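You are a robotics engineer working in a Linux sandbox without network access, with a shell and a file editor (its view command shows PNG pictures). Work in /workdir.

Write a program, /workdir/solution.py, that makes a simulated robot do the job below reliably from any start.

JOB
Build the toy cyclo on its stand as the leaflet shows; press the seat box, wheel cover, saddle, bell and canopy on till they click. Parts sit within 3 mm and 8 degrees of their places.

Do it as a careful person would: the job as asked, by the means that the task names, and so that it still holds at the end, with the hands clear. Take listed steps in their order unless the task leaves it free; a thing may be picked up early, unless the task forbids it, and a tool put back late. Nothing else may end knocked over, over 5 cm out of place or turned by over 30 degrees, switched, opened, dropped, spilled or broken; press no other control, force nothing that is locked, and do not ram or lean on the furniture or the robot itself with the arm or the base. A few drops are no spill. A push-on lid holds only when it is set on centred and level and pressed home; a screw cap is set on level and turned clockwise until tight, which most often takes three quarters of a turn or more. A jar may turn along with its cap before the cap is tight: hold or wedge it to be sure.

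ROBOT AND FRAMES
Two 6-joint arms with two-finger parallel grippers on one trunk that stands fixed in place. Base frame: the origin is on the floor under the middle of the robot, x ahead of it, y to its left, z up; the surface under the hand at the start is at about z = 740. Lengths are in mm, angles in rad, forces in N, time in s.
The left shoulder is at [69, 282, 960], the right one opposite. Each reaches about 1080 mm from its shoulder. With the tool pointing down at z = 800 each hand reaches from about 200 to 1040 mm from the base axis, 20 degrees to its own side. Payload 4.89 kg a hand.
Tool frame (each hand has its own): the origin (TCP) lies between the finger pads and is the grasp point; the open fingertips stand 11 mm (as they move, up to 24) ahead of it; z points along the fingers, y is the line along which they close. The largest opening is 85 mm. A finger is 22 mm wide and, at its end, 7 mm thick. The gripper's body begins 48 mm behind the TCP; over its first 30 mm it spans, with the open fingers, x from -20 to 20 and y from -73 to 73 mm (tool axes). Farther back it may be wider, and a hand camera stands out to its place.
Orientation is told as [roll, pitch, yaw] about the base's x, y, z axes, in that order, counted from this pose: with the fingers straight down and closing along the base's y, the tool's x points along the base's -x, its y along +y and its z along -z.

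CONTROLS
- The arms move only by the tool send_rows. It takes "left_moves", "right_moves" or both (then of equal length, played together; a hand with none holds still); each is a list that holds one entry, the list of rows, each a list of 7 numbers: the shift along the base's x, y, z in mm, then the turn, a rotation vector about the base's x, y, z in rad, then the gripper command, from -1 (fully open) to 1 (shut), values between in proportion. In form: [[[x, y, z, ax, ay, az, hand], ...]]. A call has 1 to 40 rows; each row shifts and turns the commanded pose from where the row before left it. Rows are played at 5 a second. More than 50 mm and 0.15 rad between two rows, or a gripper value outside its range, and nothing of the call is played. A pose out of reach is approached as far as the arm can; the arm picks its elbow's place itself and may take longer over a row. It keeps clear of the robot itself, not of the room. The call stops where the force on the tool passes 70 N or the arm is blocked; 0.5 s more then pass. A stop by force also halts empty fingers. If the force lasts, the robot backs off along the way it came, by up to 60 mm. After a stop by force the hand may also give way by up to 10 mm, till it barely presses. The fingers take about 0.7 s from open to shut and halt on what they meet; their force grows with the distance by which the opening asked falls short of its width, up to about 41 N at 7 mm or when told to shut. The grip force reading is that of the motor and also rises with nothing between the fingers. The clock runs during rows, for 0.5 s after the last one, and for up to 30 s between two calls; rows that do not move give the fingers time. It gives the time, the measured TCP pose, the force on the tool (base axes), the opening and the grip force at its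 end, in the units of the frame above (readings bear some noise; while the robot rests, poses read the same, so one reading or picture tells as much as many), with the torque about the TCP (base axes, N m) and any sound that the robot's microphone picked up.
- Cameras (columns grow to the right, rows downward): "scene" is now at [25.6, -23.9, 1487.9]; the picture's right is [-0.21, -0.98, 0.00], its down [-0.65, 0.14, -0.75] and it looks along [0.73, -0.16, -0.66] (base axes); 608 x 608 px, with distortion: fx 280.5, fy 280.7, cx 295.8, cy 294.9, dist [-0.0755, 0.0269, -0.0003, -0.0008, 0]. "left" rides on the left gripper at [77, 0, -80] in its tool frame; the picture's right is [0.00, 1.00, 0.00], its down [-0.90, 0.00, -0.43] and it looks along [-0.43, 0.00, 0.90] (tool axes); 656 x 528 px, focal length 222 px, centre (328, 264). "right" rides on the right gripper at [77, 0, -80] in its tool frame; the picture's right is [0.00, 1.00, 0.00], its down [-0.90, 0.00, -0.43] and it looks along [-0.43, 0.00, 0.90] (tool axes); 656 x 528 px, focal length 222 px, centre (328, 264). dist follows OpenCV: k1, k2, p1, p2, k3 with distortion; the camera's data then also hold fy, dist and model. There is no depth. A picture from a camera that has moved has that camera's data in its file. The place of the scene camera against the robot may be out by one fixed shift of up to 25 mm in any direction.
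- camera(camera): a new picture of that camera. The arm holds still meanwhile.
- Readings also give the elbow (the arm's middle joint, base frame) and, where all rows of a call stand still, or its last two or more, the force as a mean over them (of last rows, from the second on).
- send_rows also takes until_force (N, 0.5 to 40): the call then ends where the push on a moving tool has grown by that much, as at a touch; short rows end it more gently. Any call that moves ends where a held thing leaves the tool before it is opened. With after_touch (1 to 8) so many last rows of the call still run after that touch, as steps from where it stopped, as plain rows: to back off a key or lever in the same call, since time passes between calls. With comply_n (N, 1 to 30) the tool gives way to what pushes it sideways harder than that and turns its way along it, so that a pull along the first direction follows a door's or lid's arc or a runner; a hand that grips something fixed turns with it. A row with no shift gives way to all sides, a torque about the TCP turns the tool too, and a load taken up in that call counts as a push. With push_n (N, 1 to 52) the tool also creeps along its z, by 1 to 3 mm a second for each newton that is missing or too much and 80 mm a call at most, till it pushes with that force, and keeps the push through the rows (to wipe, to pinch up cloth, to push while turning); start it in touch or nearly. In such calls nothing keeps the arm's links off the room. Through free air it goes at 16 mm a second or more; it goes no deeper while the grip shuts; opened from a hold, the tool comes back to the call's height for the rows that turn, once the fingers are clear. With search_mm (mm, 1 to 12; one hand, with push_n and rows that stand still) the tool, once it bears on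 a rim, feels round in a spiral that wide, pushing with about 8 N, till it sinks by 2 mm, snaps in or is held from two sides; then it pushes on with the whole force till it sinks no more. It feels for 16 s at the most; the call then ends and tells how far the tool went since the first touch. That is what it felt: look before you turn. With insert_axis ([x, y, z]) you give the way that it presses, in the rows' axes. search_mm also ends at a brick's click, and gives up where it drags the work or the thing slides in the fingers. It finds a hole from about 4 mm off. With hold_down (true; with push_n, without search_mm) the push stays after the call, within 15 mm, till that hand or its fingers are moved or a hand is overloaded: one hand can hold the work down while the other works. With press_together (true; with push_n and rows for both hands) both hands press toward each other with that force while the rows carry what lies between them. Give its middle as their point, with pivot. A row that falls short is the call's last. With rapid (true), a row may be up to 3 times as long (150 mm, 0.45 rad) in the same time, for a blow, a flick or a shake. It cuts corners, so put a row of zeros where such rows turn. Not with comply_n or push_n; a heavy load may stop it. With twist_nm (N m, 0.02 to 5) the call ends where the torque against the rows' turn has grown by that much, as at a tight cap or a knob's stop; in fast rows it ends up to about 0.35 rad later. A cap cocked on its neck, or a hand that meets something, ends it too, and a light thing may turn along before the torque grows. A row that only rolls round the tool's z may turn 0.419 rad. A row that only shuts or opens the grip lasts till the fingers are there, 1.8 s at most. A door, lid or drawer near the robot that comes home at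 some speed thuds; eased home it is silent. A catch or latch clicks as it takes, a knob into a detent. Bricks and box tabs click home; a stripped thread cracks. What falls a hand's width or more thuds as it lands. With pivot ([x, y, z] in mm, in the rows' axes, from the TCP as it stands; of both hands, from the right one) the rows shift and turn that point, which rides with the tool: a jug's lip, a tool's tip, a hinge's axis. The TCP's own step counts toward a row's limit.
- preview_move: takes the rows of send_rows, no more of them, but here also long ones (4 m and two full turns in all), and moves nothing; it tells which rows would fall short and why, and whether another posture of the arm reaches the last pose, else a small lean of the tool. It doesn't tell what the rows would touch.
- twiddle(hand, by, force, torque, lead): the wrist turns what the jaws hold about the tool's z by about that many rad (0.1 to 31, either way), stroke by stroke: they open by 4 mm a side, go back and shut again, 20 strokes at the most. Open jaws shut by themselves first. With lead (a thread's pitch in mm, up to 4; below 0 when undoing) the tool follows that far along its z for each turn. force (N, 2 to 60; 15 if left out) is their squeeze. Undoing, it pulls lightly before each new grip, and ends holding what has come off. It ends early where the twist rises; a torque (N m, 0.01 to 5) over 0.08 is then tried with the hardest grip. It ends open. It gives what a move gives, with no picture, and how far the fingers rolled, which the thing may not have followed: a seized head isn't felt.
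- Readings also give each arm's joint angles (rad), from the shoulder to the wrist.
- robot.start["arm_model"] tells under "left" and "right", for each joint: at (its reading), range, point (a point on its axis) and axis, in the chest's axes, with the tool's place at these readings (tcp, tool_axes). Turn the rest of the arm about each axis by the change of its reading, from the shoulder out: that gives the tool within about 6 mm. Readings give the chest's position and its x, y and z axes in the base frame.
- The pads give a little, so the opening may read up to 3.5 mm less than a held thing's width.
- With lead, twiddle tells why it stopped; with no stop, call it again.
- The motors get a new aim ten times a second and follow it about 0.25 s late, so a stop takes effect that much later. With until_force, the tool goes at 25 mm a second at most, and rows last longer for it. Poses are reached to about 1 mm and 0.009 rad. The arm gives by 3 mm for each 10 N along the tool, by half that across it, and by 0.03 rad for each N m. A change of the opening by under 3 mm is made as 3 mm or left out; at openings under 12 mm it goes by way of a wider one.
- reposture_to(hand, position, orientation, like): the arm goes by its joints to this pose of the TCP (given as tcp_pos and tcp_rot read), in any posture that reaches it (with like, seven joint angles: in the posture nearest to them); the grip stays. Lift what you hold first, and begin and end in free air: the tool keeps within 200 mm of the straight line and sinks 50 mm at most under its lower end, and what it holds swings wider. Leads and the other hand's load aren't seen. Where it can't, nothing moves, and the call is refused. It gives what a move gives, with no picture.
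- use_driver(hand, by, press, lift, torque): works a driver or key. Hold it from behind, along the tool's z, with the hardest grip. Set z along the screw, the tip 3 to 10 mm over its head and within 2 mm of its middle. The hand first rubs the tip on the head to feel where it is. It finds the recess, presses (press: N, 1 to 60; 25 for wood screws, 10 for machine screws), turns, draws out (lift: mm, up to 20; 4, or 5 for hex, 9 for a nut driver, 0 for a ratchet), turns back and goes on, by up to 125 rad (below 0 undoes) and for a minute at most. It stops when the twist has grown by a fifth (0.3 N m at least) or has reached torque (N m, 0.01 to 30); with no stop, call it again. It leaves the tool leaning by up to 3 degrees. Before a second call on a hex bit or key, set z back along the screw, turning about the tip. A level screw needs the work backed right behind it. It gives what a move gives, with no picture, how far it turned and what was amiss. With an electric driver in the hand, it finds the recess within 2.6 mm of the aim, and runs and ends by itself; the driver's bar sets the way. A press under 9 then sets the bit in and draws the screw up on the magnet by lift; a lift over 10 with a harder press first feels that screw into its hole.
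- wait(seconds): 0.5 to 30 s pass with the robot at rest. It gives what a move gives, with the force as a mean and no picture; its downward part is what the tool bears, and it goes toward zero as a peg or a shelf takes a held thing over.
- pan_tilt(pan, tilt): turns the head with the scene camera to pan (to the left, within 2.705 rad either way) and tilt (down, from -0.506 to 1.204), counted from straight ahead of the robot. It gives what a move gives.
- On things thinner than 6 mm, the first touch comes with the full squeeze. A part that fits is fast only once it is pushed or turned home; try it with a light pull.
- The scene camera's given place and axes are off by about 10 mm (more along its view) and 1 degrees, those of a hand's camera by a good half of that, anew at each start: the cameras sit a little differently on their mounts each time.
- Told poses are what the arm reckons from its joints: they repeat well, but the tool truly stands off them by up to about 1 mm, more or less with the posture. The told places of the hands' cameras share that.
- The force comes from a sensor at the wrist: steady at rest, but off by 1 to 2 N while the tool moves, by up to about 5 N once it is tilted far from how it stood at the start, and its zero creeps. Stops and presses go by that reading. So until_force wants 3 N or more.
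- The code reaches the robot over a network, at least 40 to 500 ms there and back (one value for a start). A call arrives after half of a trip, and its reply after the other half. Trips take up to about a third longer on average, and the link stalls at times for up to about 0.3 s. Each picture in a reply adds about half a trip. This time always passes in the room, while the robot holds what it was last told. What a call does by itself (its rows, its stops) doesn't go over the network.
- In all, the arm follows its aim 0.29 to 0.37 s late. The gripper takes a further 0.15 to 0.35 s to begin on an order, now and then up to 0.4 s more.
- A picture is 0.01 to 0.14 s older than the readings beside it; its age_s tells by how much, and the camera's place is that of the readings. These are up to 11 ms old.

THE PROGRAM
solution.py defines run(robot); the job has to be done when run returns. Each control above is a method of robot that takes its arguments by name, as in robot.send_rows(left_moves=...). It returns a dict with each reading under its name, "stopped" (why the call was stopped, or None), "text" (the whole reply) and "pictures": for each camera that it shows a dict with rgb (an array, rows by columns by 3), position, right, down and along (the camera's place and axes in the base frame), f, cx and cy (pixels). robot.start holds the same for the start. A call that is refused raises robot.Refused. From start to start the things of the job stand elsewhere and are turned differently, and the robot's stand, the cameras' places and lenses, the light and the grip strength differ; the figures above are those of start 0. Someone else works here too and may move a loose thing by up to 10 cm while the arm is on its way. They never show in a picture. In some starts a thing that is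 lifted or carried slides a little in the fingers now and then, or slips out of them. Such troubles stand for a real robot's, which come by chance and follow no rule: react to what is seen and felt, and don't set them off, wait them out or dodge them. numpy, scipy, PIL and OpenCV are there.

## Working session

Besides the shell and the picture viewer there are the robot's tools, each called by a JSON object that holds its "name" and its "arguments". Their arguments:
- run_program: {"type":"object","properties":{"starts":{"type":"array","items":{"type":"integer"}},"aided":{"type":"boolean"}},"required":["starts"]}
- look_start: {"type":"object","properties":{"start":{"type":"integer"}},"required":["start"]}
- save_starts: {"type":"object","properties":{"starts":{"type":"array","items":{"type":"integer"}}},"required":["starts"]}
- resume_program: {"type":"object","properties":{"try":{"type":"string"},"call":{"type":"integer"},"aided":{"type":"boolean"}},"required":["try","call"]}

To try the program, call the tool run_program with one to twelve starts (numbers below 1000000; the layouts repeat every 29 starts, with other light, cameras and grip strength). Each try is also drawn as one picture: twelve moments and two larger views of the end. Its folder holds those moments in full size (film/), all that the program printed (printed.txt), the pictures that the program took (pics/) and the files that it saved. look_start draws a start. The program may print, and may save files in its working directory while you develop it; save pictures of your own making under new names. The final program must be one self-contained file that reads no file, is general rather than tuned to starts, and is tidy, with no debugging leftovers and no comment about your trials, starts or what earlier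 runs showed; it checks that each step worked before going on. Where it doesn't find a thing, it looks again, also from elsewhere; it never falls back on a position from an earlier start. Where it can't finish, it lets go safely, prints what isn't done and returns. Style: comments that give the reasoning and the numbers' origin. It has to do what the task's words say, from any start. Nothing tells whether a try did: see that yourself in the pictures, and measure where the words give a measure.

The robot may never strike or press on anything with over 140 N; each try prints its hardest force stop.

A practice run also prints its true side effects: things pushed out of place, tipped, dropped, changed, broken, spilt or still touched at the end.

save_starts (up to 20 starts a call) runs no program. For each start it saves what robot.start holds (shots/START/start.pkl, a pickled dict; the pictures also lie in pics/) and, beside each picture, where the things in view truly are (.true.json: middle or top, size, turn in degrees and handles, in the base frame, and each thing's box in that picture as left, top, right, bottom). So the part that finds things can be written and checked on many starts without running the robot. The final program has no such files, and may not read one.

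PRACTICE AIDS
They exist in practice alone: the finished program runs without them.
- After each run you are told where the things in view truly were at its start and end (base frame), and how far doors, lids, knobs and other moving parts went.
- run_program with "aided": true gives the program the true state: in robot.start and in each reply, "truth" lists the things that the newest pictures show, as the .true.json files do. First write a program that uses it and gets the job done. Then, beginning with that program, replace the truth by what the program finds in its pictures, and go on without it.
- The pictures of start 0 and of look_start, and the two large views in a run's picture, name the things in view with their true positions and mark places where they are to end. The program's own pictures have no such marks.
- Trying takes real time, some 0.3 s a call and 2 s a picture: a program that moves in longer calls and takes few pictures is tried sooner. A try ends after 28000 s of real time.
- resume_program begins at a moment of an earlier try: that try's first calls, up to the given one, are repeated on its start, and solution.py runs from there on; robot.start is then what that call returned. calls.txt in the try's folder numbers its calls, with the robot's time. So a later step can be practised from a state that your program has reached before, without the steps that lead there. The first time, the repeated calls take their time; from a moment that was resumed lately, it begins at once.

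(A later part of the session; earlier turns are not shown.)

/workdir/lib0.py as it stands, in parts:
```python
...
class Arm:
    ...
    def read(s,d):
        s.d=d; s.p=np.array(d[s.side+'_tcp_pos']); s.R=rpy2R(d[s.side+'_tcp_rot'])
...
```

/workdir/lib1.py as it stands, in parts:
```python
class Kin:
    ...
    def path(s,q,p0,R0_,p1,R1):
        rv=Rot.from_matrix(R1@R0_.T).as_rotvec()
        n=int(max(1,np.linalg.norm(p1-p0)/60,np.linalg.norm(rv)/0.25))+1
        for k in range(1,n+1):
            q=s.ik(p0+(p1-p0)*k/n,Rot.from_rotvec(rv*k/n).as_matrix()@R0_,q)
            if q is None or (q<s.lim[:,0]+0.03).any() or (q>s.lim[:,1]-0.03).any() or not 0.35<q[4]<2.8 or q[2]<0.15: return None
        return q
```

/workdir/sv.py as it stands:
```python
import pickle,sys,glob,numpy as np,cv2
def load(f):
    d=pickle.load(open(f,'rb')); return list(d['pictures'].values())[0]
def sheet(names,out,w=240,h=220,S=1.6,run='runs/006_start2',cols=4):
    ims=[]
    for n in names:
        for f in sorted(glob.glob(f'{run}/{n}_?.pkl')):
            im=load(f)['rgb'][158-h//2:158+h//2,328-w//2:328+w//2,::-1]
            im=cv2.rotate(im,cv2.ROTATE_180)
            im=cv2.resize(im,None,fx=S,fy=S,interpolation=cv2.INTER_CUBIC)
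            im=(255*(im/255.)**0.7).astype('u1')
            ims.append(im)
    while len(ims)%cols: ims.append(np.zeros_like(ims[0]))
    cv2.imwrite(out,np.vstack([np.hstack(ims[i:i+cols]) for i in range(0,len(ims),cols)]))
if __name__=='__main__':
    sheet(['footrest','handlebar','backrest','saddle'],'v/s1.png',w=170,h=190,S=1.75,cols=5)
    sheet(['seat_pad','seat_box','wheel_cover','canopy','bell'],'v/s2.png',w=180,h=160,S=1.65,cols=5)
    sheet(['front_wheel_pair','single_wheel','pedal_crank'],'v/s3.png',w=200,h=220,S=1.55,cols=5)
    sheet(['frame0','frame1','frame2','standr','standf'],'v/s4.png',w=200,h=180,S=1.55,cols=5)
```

View /workdir/v/s1.png

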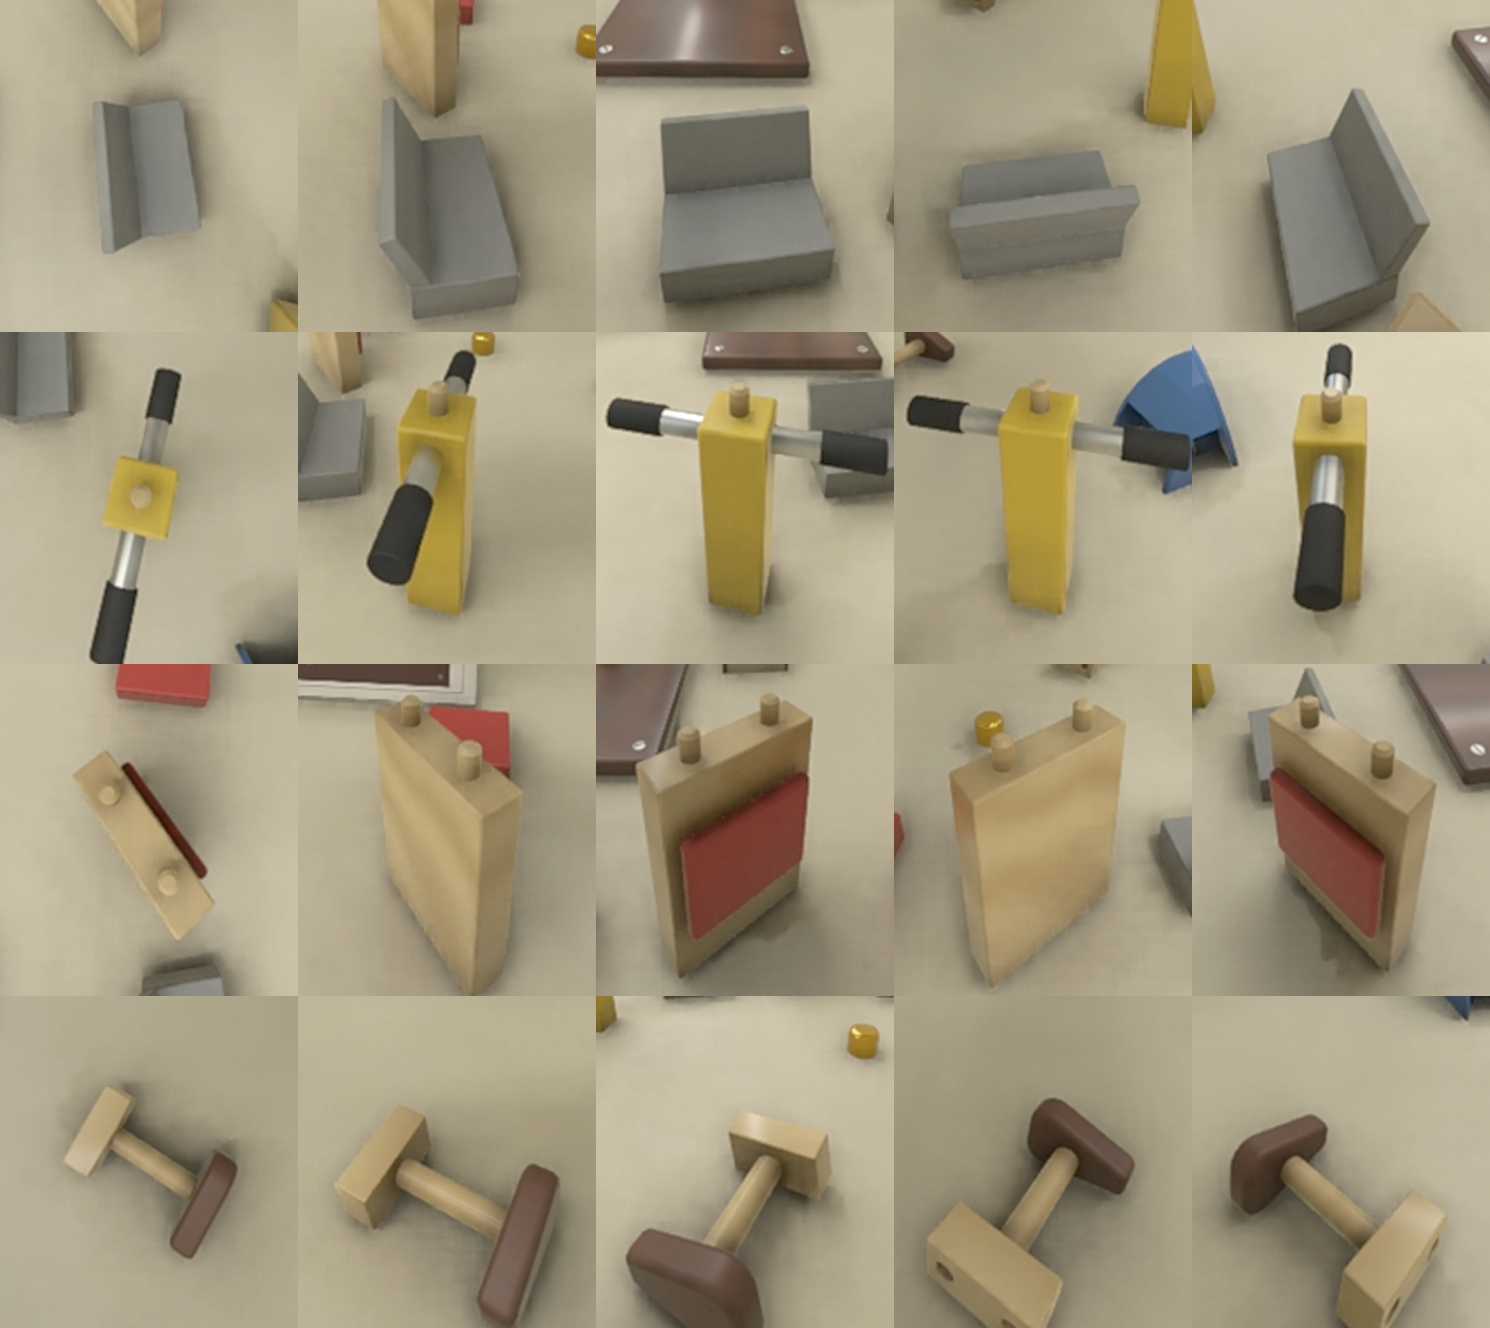

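View /workdir/v/s2.png

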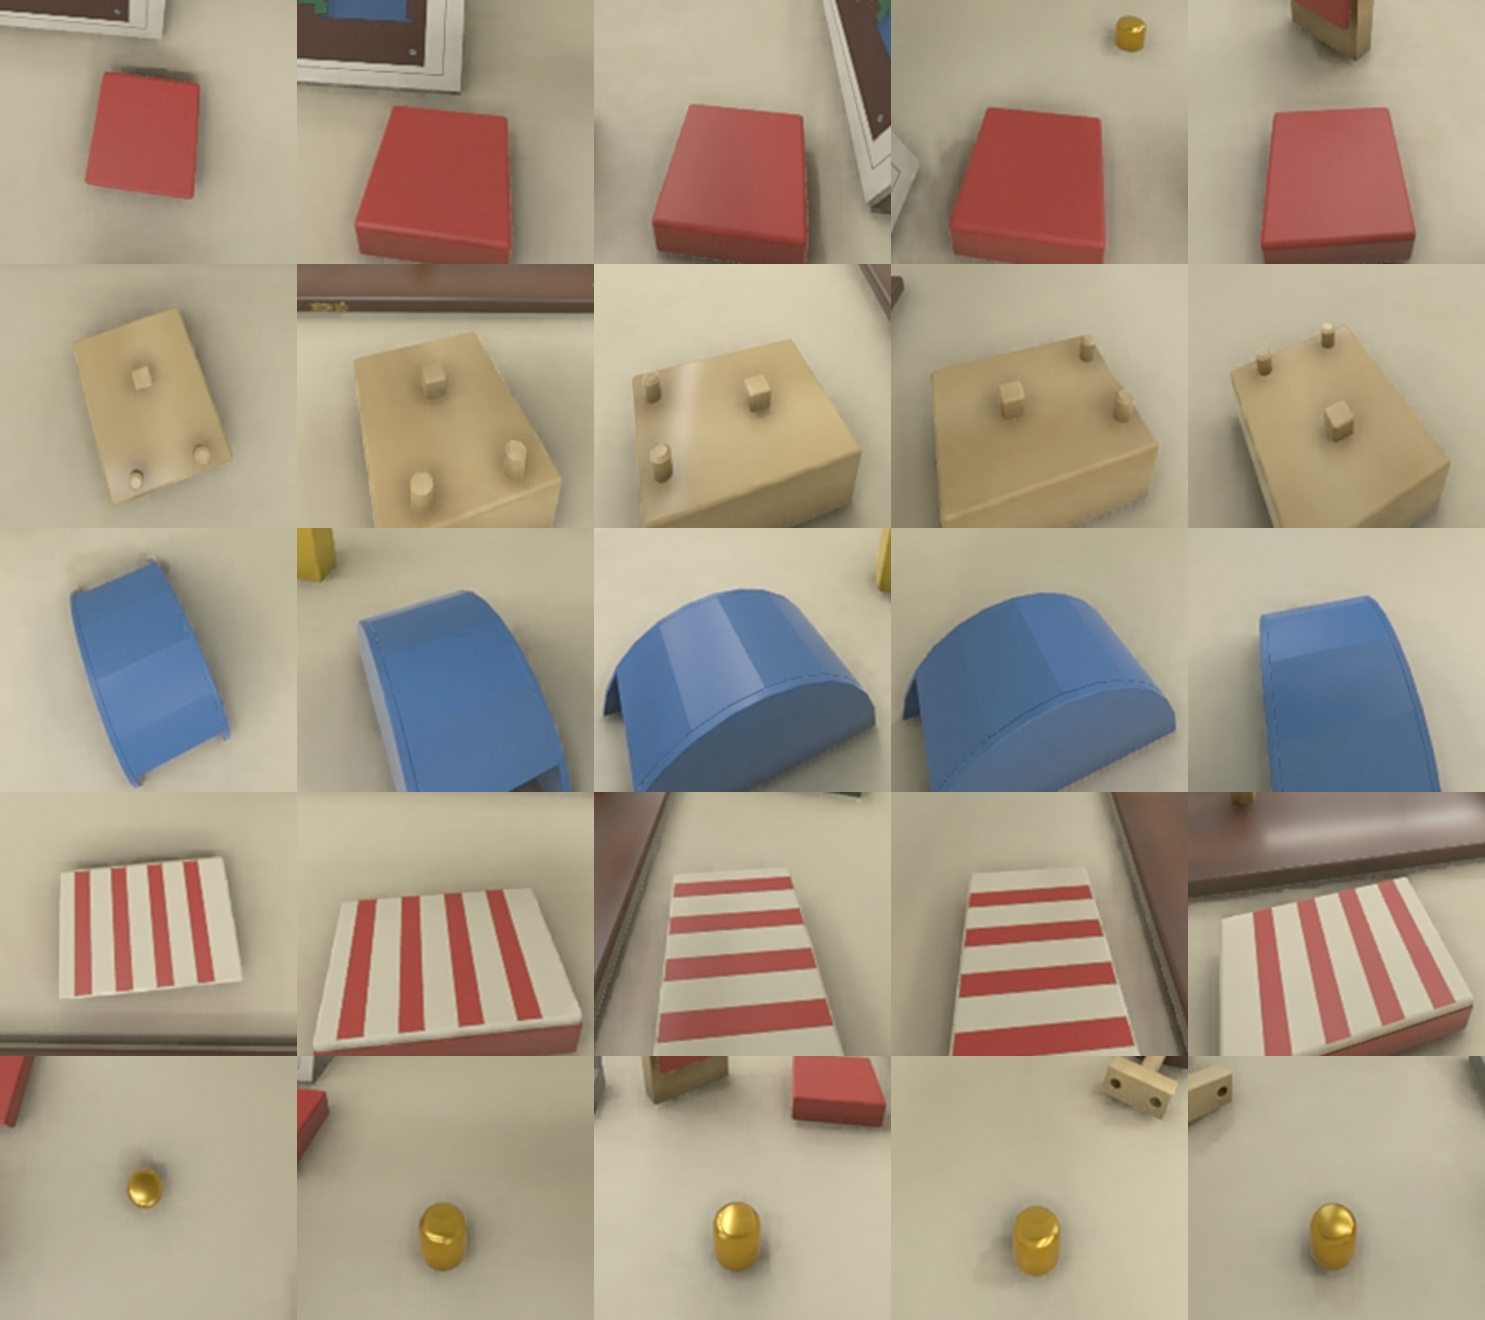

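View /workdir/v/s3.png

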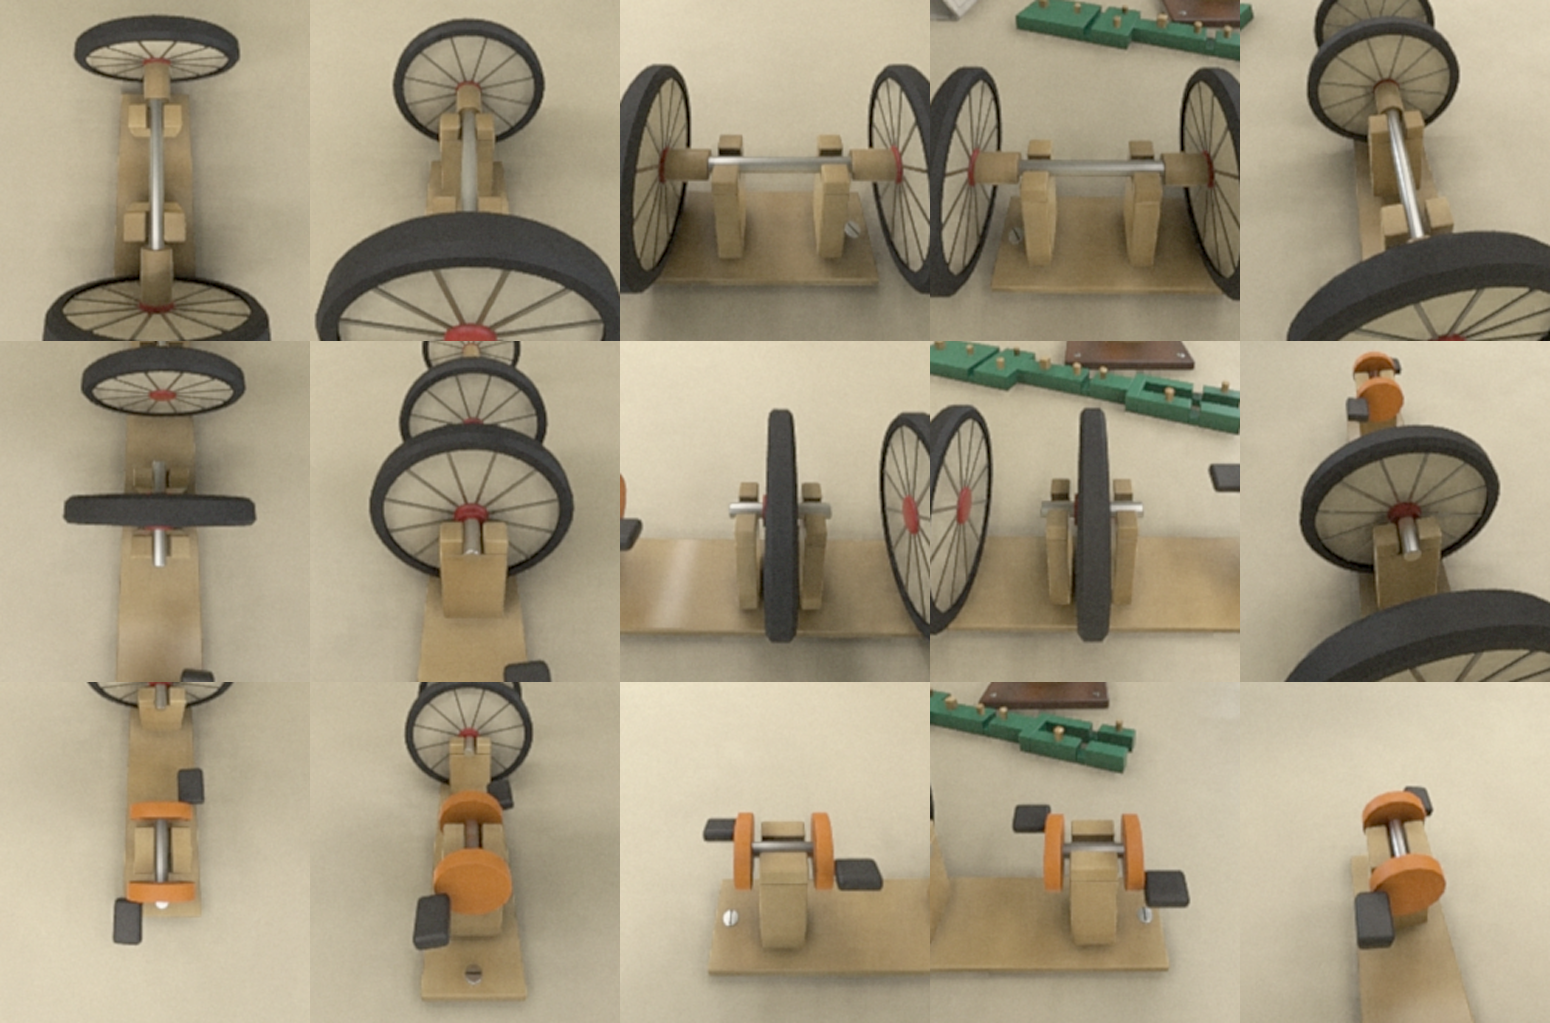

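View /workdir/v/s4.png

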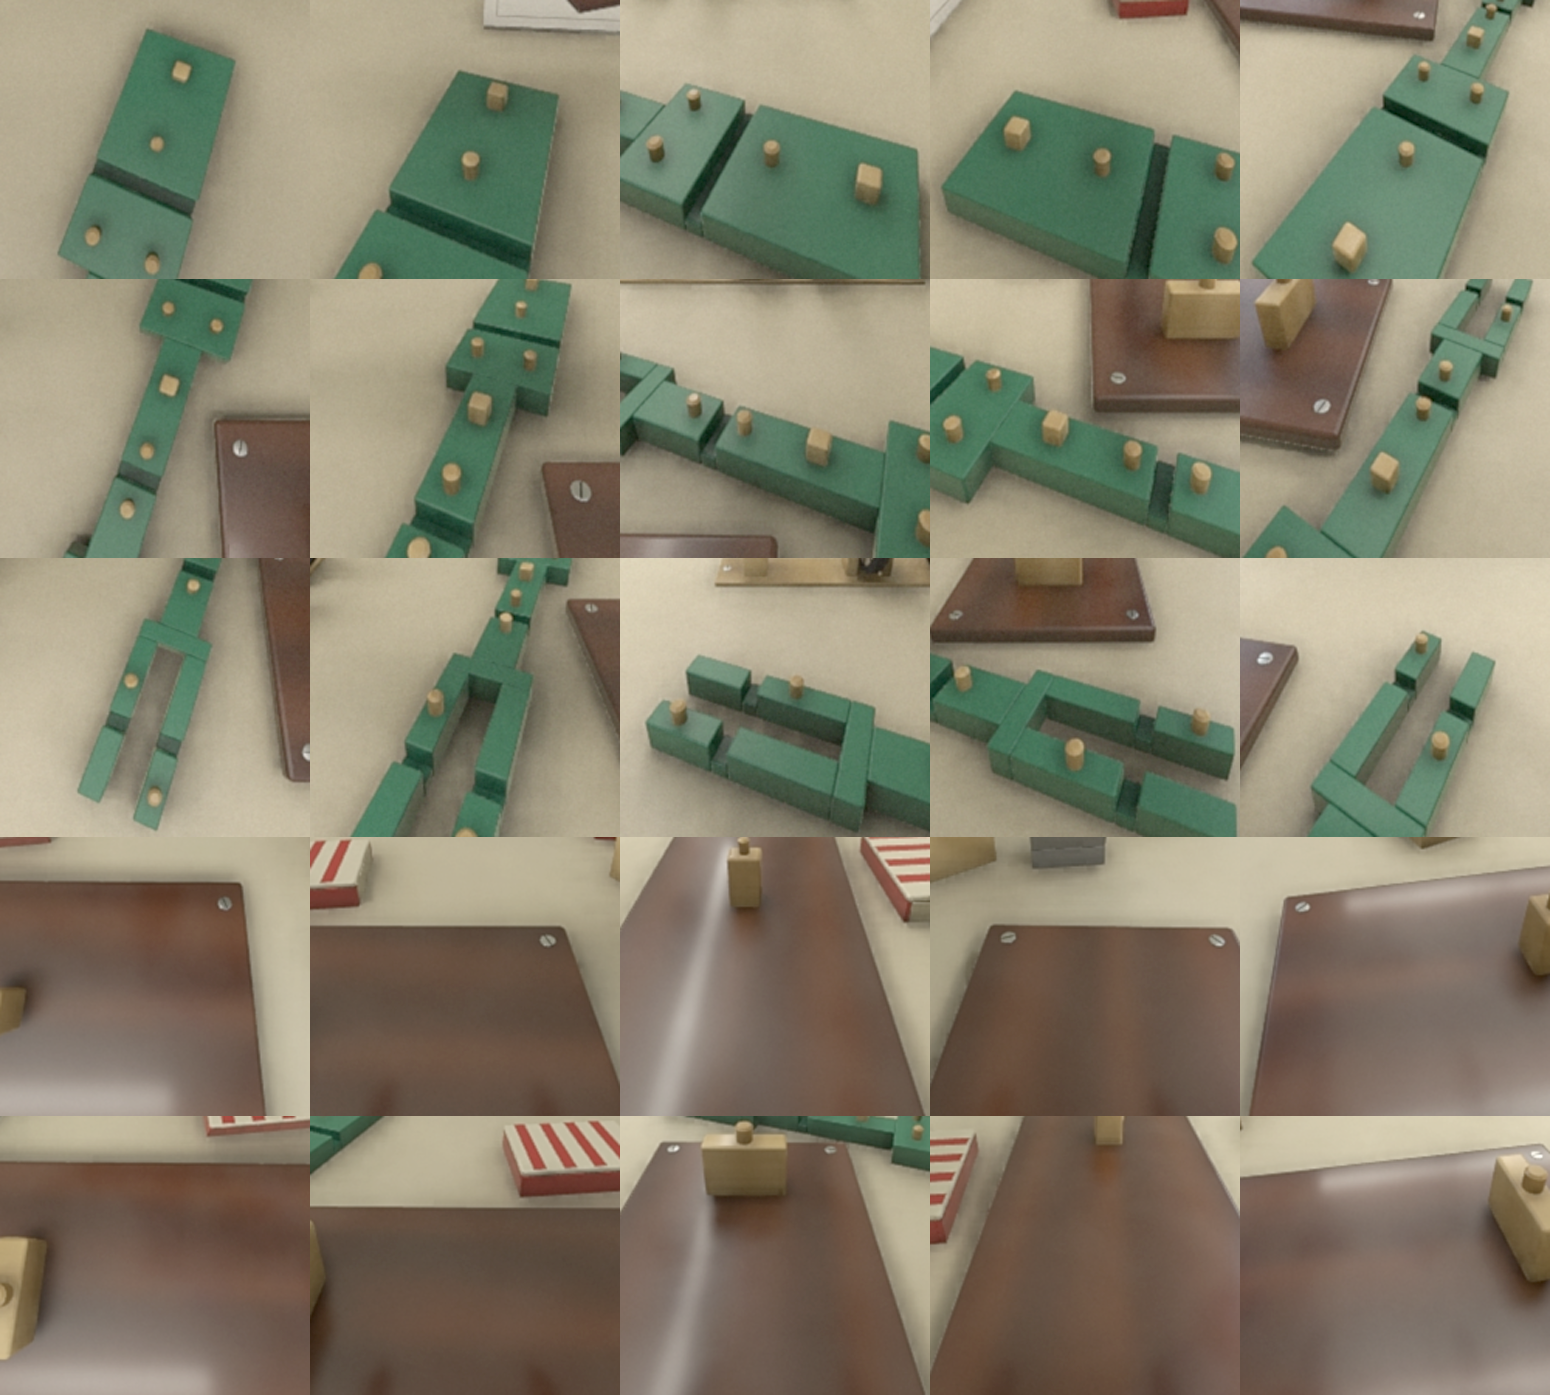

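```bash
mkdir -p /workdir/src; cd /workdir; cat > src/a_geom.py <<'E'
import itertools

import cv2
import numpy as np
from scipy.spatial import ConvexHull, cKDTree
from scipy.spatial.transform import Rotation

# ----------------------------------------------------------------------------
# Poses: 4 x 4 matrices, mm and rad
# ----------------------------------------------------------------------------

X, Y, Z = np.eye(3)
TOOL_DOWN = np.diag([-1.0, 1.0, -1.0])  # the tool's axes at roll = pitch = yaw = 0
DEG = np.pi / 180


def rot(vector):
    return cv2.Rodrigues(np.asarray(vector, float))[0]


def rotvec(matrix):
    return Rotation.from_matrix(matrix[:3, :3]).as_rotvec()


def pose(position=(0, 0, 0), axes=np.eye(3)):
    T = np.eye(4)
    T[:3, :3], T[:3, 3] = axes, position
    return T


def inv(T):
    return pose(-T[:3, :3].T @ T[:3, 3], T[:3, :3].T)


def apply(T, points):
    return np.asarray(points, float) @ T[:3, :3].T + T[:3, 3]


def shifted(T, by):
    return pose(T[:3, 3] + by, T[:3, :3])


def turned(T, vector, about):
    R = rot(vector)
    return pose(about + R @ (T[:3, 3] - about), R @ T[:3, :3])


def between(A, B, share):
    turn = rotvec(B[:3, :3] @ A[:3, :3].T)
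    return pose(A[:3, 3] + share * (B[:3, 3] - A[:3, 3]), rot(share * turn) @ A[:3, :3])


def gap(A, B):
    """Distance and angle between two poses."""
    return norm(A[:3, 3] - B[:3, 3]), norm(rotvec(A[:3, :3] @ B[:3, :3].T))


def norm(v):
    return np.linalg.norm(v, axis=-1)


def unit(v):
    return v / np.maximum(norm(v), 1e-9)[..., None]


def dot(a, b):
    return (a * b).sum(-1)


# ----------------------------------------------------------------------------
# Shapes: unions of convex solids
# ----------------------------------------------------------------------------

class Solid:
    """The convex body between two polygons with equally many corners."""

    def __init__(self, ring_a, ring_b, paint, bevel=0.5):
        a, b = np.array(ring_a, float), np.array(ring_b, float)
        n = len(a)
        self.corners = np.vstack([a, b])
        self.middle = self.corners.mean(0)
        self.low, self.high = self.corners.min(0), self.corners.max(0)
        self.paint, self.bevel = paint, bevel
        i = np.arange(n)
        j = (i + 1) % n
        caps = [np.cross(r - r.mean(0), r[j] - r.mean(0)).sum(0) for r in (a, b)]
        normals = unit(np.vstack([np.cross(b[j] - a[i], b[i] - a[j]), caps]))
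        on_face = np.vstack([a, a[:1], b[:1]])
        self.normals = normals * np.sign(dot(normals, on_face - self.middle))[:, None]
        self.offsets = dot(self.normals, on_face)
        self.faces = [[k, m, n + m, n + k] for k, m in zip(i, j)] + [list(i), list(n + i)]
        # Each edge: its two corners and its two faces.
        self.edges = np.vstack([np.c_[i, j, i, 0 * i + n], np.c_[n + i, n + j, i, 0 * i + n + 1],
                                np.c_[j, n + j, i, j]])

    def depth(self, points):
        """About the distance of points from the solid; below 0 inside."""
        return (points @ self.normals.T - self.offsets).max(1)


def prism(outline, axis, start, end, paint, bevel=0.5):
    """An outline, given in the two other axes, drawn out along axis 0, 1 or 2."""
    outline = np.array(outline, float)
    return Solid(np.insert(outline, axis, start, 1), np.insert(outline, axis, end, 1), paint, bevel)


def box(x0, x1, y0, y1, z0, z1, paint, bevel=0.5):
    return prism([(x0, y0), (x1, y0), (x1, y1), (x0, y1)], 2, z0, z1, paint, bevel)


def circle(u, v, radius, sides):
    angle = (np.arange(sides) + 0.5) * 2 * np.pi / sides
    return np.c_[u + radius * np.cos(angle), v + radius * np.sin(angle)]


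def rod(axis, u, v, radius, start, end, paint, bevel=0.4, sides=16):
    return prism(circle(u, v, radius, sides), axis, start, end, paint, bevel)


class Shape:
    """Solids with sample points along their edges and over their skin."""

    def __init__(self, solids, step=1.5):
        self.solids = solids
        self.corners = np.vstack([s.corners for s in solids])
        self.low, self.high = self.corners.min(0), self.corners.max(0)
        self.middle = (self.low + self.high) / 2
        self.radius = norm(self.corners - self.middle).max()
        self.lows = np.array([s.low for s in solids])
        self.highs = np.array([s.high for s in solids])
        self._sample_edges(step)
        self._sample_skin(2 * step)

    def depth(self, points):
        return np.min([s.depth(points) for s in self.solids], axis=0)

    def _sample_edges(self, step):
        rows, first = [], 0
        for s in self.solids:
            length = norm(s.corners[s.edges[:, 0]] - s.corners[s.edges[:, 1]])
            for (a, b, f, g), size in zip(s.edges, length):
                count = max(1, round(size / step))
                rows += [(first + a, first + b, (k + 0.5) / count, size / count, s.bevel,
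                          *s.normals[f], *s.normals[g]) for k in range(count)]
            first += len(s.corners)
        rows = np.array(rows)
        a, b = self.corners[rows[:, 0].astype(int)], self.corners[rows[:, 1].astype(int)]
        points = a + rows[:, 2:3] * (b - a)
        keep = self.depth(points) > -0.05
        rows = rows[keep]
        self.edge_ends = rows[:, :3]
        self.edge_point, self.edge_way = points[keep], unit(b - a)[keep]
        self.edge_length, self.edge_bevel = rows[:, 3], rows[:, 4]
        self.edge_face_a, self.edge_face_b = rows[:, 5:8], rows[:, 8:11]

    def _sample_skin(self, step):
        """Points spread evenly by area, without those buried in another solid."""
        rows = []
        for s in self.solids:
            face, tri = zip(*[(k, (f[0], f[m], f[m + 1]))
                              for k, f in enumerate(s.faces) for m in range(1, len(f) - 1)])
            a, b, c = s.corners[np.array(tri).T]
            area = np.cumsum(norm(np.cross(b - a, c - a)) / 2)
            count = max(6, round(area[-1] / step ** 2))
            k = np.arange(count) + 0.5
            pick = np.searchsorted(area, k / count * area[-1])
            u, v = k * 0.754878 % 1, k * 0.569840 % 1  # the R2 low-discrepancy sequence
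            u, v = np.where(u + v > 1, 1 - u, u), np.where(u + v > 1, 1 - v, v)
            points = a[pick] + u[:, None] * (b - a)[pick] + v[:, None] * (c - a)[pick]
            rows.append(np.c_[points, s.normals[np.array(face)[pick]],
                              np.full(count, area[-1] / count), np.full(count, PAINT[s.paint])])
        rows = np.vstack(rows)
        rows = rows[self.depth(rows[:, :3] + 0.05 * rows[:, 3:6]) > 0]
        self.skin, self.skin_normal = rows[:, :3], rows[:, 3:6]
        self.skin_area, self.skin_paint = rows[:, 6], rows[:, 7].astype(int)


def cast(eye, rays, bodies):
    """The first hit of unit rays on (shape, pose) bodies: distance, body, paint and normal."""
    count = len(rays)
    far, owner = np.full(count, np.inf), np.full(count, -1)
    paint, normal = np.full(count, PAINT["table"]), np.zeros((count, 3))
    for index, (shape, T) in enumerate(bodies):
        origin = apply(inv(T), eye)
        to_middle = shape.middle - origin
        local = rays @ T[:3, :3]
        near = np.flatnonzero(to_middle @ to_middle - (local @ to_middle) ** 2 < shape.radius ** 2)
        if not len(near):
            continue
        local = np.where(np.abs(local[near]) < 1e-9, 1e-9, local[near])
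        enter, leave = np.full((len(shape.solids), len(near)), 0.0), np.inf
        for axis in range(3):  # the solids' bounding boxes sort out most rays
            t0 = np.outer(shape.lows[:, axis] - origin[axis], 1 / local[:, axis])
            t1 = np.outer(shape.highs[:, axis] - origin[axis], 1 / local[:, axis])
            enter, leave = np.maximum(enter, np.minimum(t0, t1)), np.minimum(leave, np.maximum(t0, t1))
        for s, through in zip(shape.solids, enter <= leave):
            k = np.flatnonzero(through)
            if not len(k):
                continue
            slope = local[k] @ s.normals.T
            t = (s.offsets - s.normals @ origin) / np.where(np.abs(slope) < 1e-9, 1e-9, slope)
            entries = np.where(slope <= -1e-9, t, -np.inf)
            face, t_in = entries.argmax(1), entries.max(1)
            hit = (t_in > 0) & (t_in <= np.where(slope > -1e-9, t, np.inf).min(1)) & (t_in < far[near[k]])
            k = near[k[hit]]
            far[k], owner[k], paint[k] = t_in[hit], index, PAINT[s.paint]
            normal[k] = s.normals[face[hit]] @ T[:3, :3].T
    return far, owner, paint, normal
E
cat > src/b_paint.py <<'E'


# The paints as the hand cameras show them beside a table top of (190, 180, 150).
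COLOURS = {
    "table": (190, 180, 150), "green": (40, 95, 62), "blue": (45, 85, 140), "red": (150, 40, 35),
    "yellow": (165, 130, 25), "gold": (150, 105, 15), "orange": (185, 95, 30), "wood": (165, 130, 75),
    "brown": (70, 42, 32), "grey": (100, 98, 88), "black": (35, 35, 33), "cream": (190, 180, 150),
    "steel": (140, 138, 125), "hand": (25, 25, 22),
}
PAINT = {name: index for index, name in enumerate(COLOURS)}
E
cat > src/d_vision.py <<'E'


# ----------------------------------------------------------------------------
# Pictures and edge fitting
# ----------------------------------------------------------------------------

def tint(rgb):
    """Log brightness and two log colour ratios: light and colour cast only add to them."""
    r, g, b = np.moveaxis(np.log(np.asarray(rgb, np.float32) + 12), -1, 0)
    return np.stack([(r + g + b) / 3, r - g, g - b], -1)


TINTS = tint(list(COLOURS.values()))
EDGE_WEIGHTS = np.array([0.45, 1.3, 1.0], np.float32)  # shadows change brightness, not colour


class View:
    """One picture with its camera. mount: told camera axes -> true ones."""

    def __init__(self, picture, side=None):
        self.rgb = picture["rgb"].astype(np.float32)
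        self.tints = tint(cv2.GaussianBlur(self.rgb, (0, 0), 0.7))
        axes = np.array([picture["right"], picture["down"], picture["along"]]).T
        self.told = pose(picture["position"], Rotation.from_matrix(axes).as_matrix())
        self.f = np.array([picture["f"], picture.get("fy", picture["f"])])
        self.centre = np.array([picture["cx"], picture["cy"]]) - 0.5
        self.dist = np.array(picture.get("dist", np.zeros(5)), float)
        self.side, self.mount, self.hand = side, np.eye(4), []

    @property
    def camera(self):
        return self.told @ self.mount

    def pixels(self, local):
        """Pixels of points given in the camera's axes."""
        xy = local[..., :2] / np.maximum(local[..., 2:], 1e-3)
        if self.dist.any():
            k1, k2, p1, p2, k3 = self.dist
            x, y = xy[..., 0], xy[..., 1]
            r2 = np.minimum(x * x + y * y, 4.0)
            radial = 1 + r2 * (k1 + r2 * (k2 + r2 * k3))
            xy = np.stack([x * radial + 2 * p1 * x * y + p2 * (r2 + 2 * x * x),
                           y * radial + 2 * p2 * x * y + p1 * (r2 + 2 * y * y)], -1)
        return xy * self.f + self.centre

    def project(self, points):
        return self.pixels(apply(inv(self.camera), points))

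    def rays(self, pixels):
        xy = (pixels - self.centre) / self.f
        if self.dist.any():
            xy = cv2.undistortPoints(xy.reshape(-1, 1, 2), np.eye(3), self.dist).reshape(xy.shape)
        return unit(np.c_[xy, np.ones(len(xy))]) @ self.camera[:3, :3].T

    def inside(self, pixels, margin=3):
        size = np.array(self.rgb.shape[1::-1])
        return ((pixels > margin) & (pixels < size - 1 - margin)).all(-1)


def sample(image, pixels):
    pixels = pixels.astype(np.float32)
    return cv2.remap(image, pixels[..., 0], pixels[..., 1], cv2.INTER_LINEAR,
                     borderMode=cv2.BORDER_REPLICATE)


def outline(view, shape, T, others, spacing=2.5):
    """The visible borders between paints that a shape would show at pose T.

    Gives per border point: its place on the shape, the way across it in the
    picture, the step in tint that is due there, and the index of its sample.
    """
    to_camera = inv(view.camera) @ T
    eye = inv(to_camera)[:3, 3]
    sight = shape.edge_point - eye
    front_a, front_b = dot(shape.edge_face_a, sight) < 0, dot(shape.edge_face_b, sight) < 0
    bend = dot(shape.edge_face_a, shape.edge_face_b)
    rim = front_a != front_b
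    k = np.flatnonzero(rim | (front_a & front_b & (bend < 0.8)))
    points, way = shape.edge_point[k], shape.edge_way[k]
    # A rounded edge shows its rim a little inside of the sharp one.
    faces = shape.edge_face_a[k] + shape.edge_face_b[k]
    out = unit(np.cross(way, sight[k]))
    out *= np.sign(dot(out, faces))[:, None]
    points = points + (rim[k] * shape.edge_bevel[k])[:, None] * (out - faces / (1 + bend[k])[:, None])
    local = apply(to_camera, points)
    at = view.pixels(local)
    along = view.pixels(apply(to_camera, points + 0.1 * way)) - at
    # Thin the samples out to one for every few pixels of border.
    share = np.minimum(norm(along) * 10 * shape.edge_length[k] / spacing, 1)
    keep = (local[:, 2] > 15) & view.inside(at) & (k * 0.618034 % 1 < share)
    k, points, at, along, local = k[keep], points[keep], at[keep], unit(along[keep]), local[keep]
    across = np.c_[-along[:, 1], along[:, 0]]
    if not len(k):
        return points, across, np.zeros((0, 3)), k
    rays = view.rays(np.vstack([at + d * across for d in (-2.2, -0.9, 0, 0.9, 2.2)]))
    far, owner, paint, _ = cast(view.camera[:3, 3], rays, [(shape, T)] + others + view.hand)
    far, owner, paint = far.reshape(5, -1), owner.reshape(5, -1), paint.reshape(5, -1)
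    distance = norm(local)
    keep = ((far[2] > distance - 2) & (paint[1] != paint[3]) & (paint[0] == paint[1]) & (paint[3] == paint[4])
            & ((owner[1] == 0) | (owner[3] == 0)) & (paint != PAINT["hand"]).all(0))
    due = (TINTS[paint[3]] - TINTS[paint[1]]) * EDGE_WEIGHTS
    keep &= norm(due) > 0.1
    return points[keep], across[keep], due[keep], k[keep]


def find_edges(view, at, across, due, reach):
    """Searches across each border point for its step: pixel and clearness (0 to 1)."""
    t = np.arange(-reach - 1, reach + 1.01, 0.5)
    profile = sample(view.tints, at[:, None] + t[:, None] * across[:, None]) * EDGE_WEIGHTS
    step = profile[:, 4:] - profile[:, :-4]
    t = t[2:-2]
    response = dot(step, unit(due)[:, None])
    response *= np.clip(response / (norm(step) + 1e-6), 0, 1)  # steps of another colour count less
    strength = np.minimum(response / (0.5 * norm(due)[:, None]), 1.5)
    peak = np.zeros_like(response, bool)
    peak[:, 1:-1] = (response[:, 1:-1] >= response[:, :-2]) & (response[:, 1:-1] > response[:, 2:])
    score = np.where(peak, strength * np.exp(-0.5 * (t / reach) ** 2), 0)
    best = score.argmax(1)
    clear = np.where(score.max(1) > 0, np.clip(strength[np.arange(len(at)), best], 0, 1), 0)
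    found = at + t[best][:, None] * across
    # The logarithm draws a blurred edge to its dark side, so the fine place is the
    # centroid of the step in the plain values, with brightness again counting less.
    u = np.arange(-2, 2.01, 0.5)
    for _ in range(2):
        values = sample(view.rgb, found[:, None] + u[:, None] * across[:, None])
        rise = values[:, -2:].mean(1) - values[:, :2].mean(1)
        grey = unit(values.mean(1))
        rise -= 0.85 * dot(rise, grey)[:, None] * grey
        slope = np.maximum(dot(np.diff(values, axis=1), rise[:, None]), 0) ** 2
        found += (slope @ (u[1:] - 0.25) / (slope.sum(1) + 1e-6))[:, None] * across
    return found, clear
E
cat > col.py <<'E'
from sv import *
import numpy as np
# print colours at image centre line for a few views
for n in ['footrest_0','handlebar_0','seat_pad_0','seat_box_0','wheel_cover_0','canopy_0','bell_0','frame0_0','standr_0','standr_1','pedal_crank_1']:
    p=load(f'runs/006_start2/{n}.pkl'); im=p['rgb']
    print(n,p['f'],p.get('dist'),np.median(im[150:166,320:336].reshape(-1,3),0),np.median(im[:250].reshape(-1,3),0))
import pickle
for s in range(0,29,3):
    d=pickle.load(open(f'shots/{s}/start.pkl','rb'))
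    print(s,[(c,p['f'],p['cx'],p['cy'],p.get('dist') is not None,p['rgb'].shape[:2]) for c,p in d['pictures'].items()], d['chest position'])
E
python3 col.py
```

```text
footrest_0 221.9 None [91. 91. 84.] [153. 141. 112.]
handlebar_0 221.9 None [151.  123.5  47. ] [160. 150. 119.]
seat_pad_0 221.9 None [144.  49.  43.] [163. 153. 122.]
seat_box_0 221.9 None [153. 129.  83.] [171. 160. 130.]
wheel_cover_0 221.9 None [ 62.  95. 146.] [181. 171. 140.]
canopy_0 221.9 None [189. 179. 149.] [149. 132. 107.]
bell_0 221.9 None [104.5  77.   17. ] [153. 143. 111.]
frame0_0 221.9 None [45. 77. 54.] [147. 135. 107.]
standr_0 221.9 None [69. 50. 41.] [132. 118.  98.]
standr_1 221.9 None [68. 48. 35.] [81. 63. 50.]
pedal_crank_1 221.9 None [156.5  88.   34. ] [163. 151. 122.]
0 [('scene', 280.5, 295.8, 294.9, True, (608, 608)), ('right', 221.9, 328.0, 264.0, False, (528, 656)), ('left', 221.9, 328.0, 264.0, False, (528, 656))] [0.2, -0.1, 960.0]
3 [('scene', 269.1, 295.8, 294.9, True, (608, 608)), ('right', 221.9, 328.0, 264.0, False, (528, 656)), ('left', 221.9, 328.0, 264.0, False, (528, 656))] [0.1, 0.1, 960.1]
6 [('scene', 294.7, 295.8, 294.9, True, (608, 608)), ('right', 221.9, 328.0, 264.0, False, (528, 656)), ('left', 221.9, 328.0, 264.0, False, (528, 656))] [0.1, 0.0, 960.0]
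9 [('scene', 300.6, 295.8, 294.9, True, (608, 608)), ('right', 221.9, 328.0, 264.0, False, (528, 656)), ('left', 221.9, 328.0, 264.0, False, (528, 656))] [-0.0, 0.1, 960.0]
12 [('scene', 335.3, 295.8, 294.9, True, (608, 608)), ('right', 221.9, 328.0, 264.0, False, (528, 656)), ('left', 221.9, 328.0, 264.0, False, (528, 656))] [0.0, 0.0, 960.0]
15 [('scene', 307.1, 295.8, 294.9, True, (608, 608)), ('right', 221.9, 328.0, 264.0, False, (528, 656)), ('left', 221.9, 328.0, 264.0, False, (528, 656))] [0.1, 0.0, 959.8]
18 [('scene', 264.6, 295.8, 294.9, True, (608, 608)), ('right', 221.9, 328.0, 264.0, False, (528, 656)), ('left', 221.9, 328.0, 264.0, False, (528, 656))] [-0.1, -0.2, 960.2]
21 [('scene', 270.0, 295.8, 294.9, True, (608, 608)), ('right', 221.9, 328.0, 264.0, False, (528, 656)), ('left', 221.9, 328.0, 264.0, False, (528, 656))] [-0.1, -0.0, 960.0]
24 [('scene', 261.8, 295.8, 294.9, True, (608, 608)), ('right', 221.9, 328.0, 264.0, False, (528, 656)), ('left', 221.9, 328.0, 264.0, False, (528, 656))] [-0.1, -0.0, 960.0]
27 [('scene', 327.8, 295.8, 294.9, True, (608, 608)), ('right', 221.9, 328.0, 264.0, False, (528, 656)), ('left', 221.9, 328.0, 264.0, False, (528, 656))] [0.1, 0.0, 960.1]
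```

```bash
cd /workdir; cat > dev.py <<'E'
import pickle,glob,json,sys,os,time
for _f in ['a_geom','b_paint','d_vision']: exec(open(f'/workdir/src/{_f}.py').read())
def loadview(f):
    d=pickle.load(open(f,'rb')); side,p=list(d['pictures'].items())[0]
    v=View(p,side); v.d=d; v.name=os.path.basename(f)[:-4]; return v
def rect(v,T,ax,val,u0,u1,w0,w1,S=6,grid=10):
    U,W=np.meshgrid(np.arange(u0,u1,1/S),np.arange(w1,w0,-1/S))
    P=np.insert(np.stack([U,W],-1),ax,val,2)
    px=v.project(apply(T,P)).astype('f4')
    im=cv2.remap(v.rgb,px[...,0],px[...,1],cv2.INTER_CUBIC).clip(0,255)
    im=(255*(im/255)**0.7).astype('u1')[:,:,::-1].copy()
    for u in np.arange(np.ceil(u0/grid)*grid,u1,grid):
        x=int((u-u0)*S); im[::3,x]=(255,0,255); cv2.putText(im,str(int(u)),(x+1,10),0,0.35,(0,0,0),1)
    for w in np.arange(np.ceil(w0/grid)*grid,w1,grid):
        y=min(int((w1-w)*S),len(im)-1); im[y,::3]=(255,0,255); cv2.putText(im,str(int(w)),(0,y-2),0,0.35,(0,0,0),1)
    return im
def tile(ims,cols):
    h=max(i.shape[0] for i in ims); w=max(i.shape[1] for i in ims)
    ims=[np.pad(i,((0,h-i.shape[0]),(0,w-i.shape[1]),(0,0))) for i in ims]
    while len(ims)%cols: ims.append(np.zeros_like(ims[0]))
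    return np.vstack([np.hstack(ims[i:i+cols]) for i in range(0,len(ims),cols)])
def yawpose(x,y,z,deg): return pose((x,y,z),rot(Z*deg*DEG))
E
cat > r1.py <<'E'
from dev import *
R='runs/006_start2/'
T=yawpose(636,250,740,160)
ims=[rect(loadview(R+f'frame{j}_0.pkl'),T,2,16,-160+107*j,-160+107*j+107,-38,38,S=4.8) for j in range(3)]
Ts=yawpose(585,20,740,-90)
a=np.hstack(ims)
b=rect(loadview(R+'standf_0.pkl'),Ts,2,10,-200,200,-90,90,S=3.85,grid=20)
cv2.imwrite('v/a.png',np.vstack([a[:,:1535],b[:,:1535]]))
E
python3 r1.py
```

```text
(no output)
```

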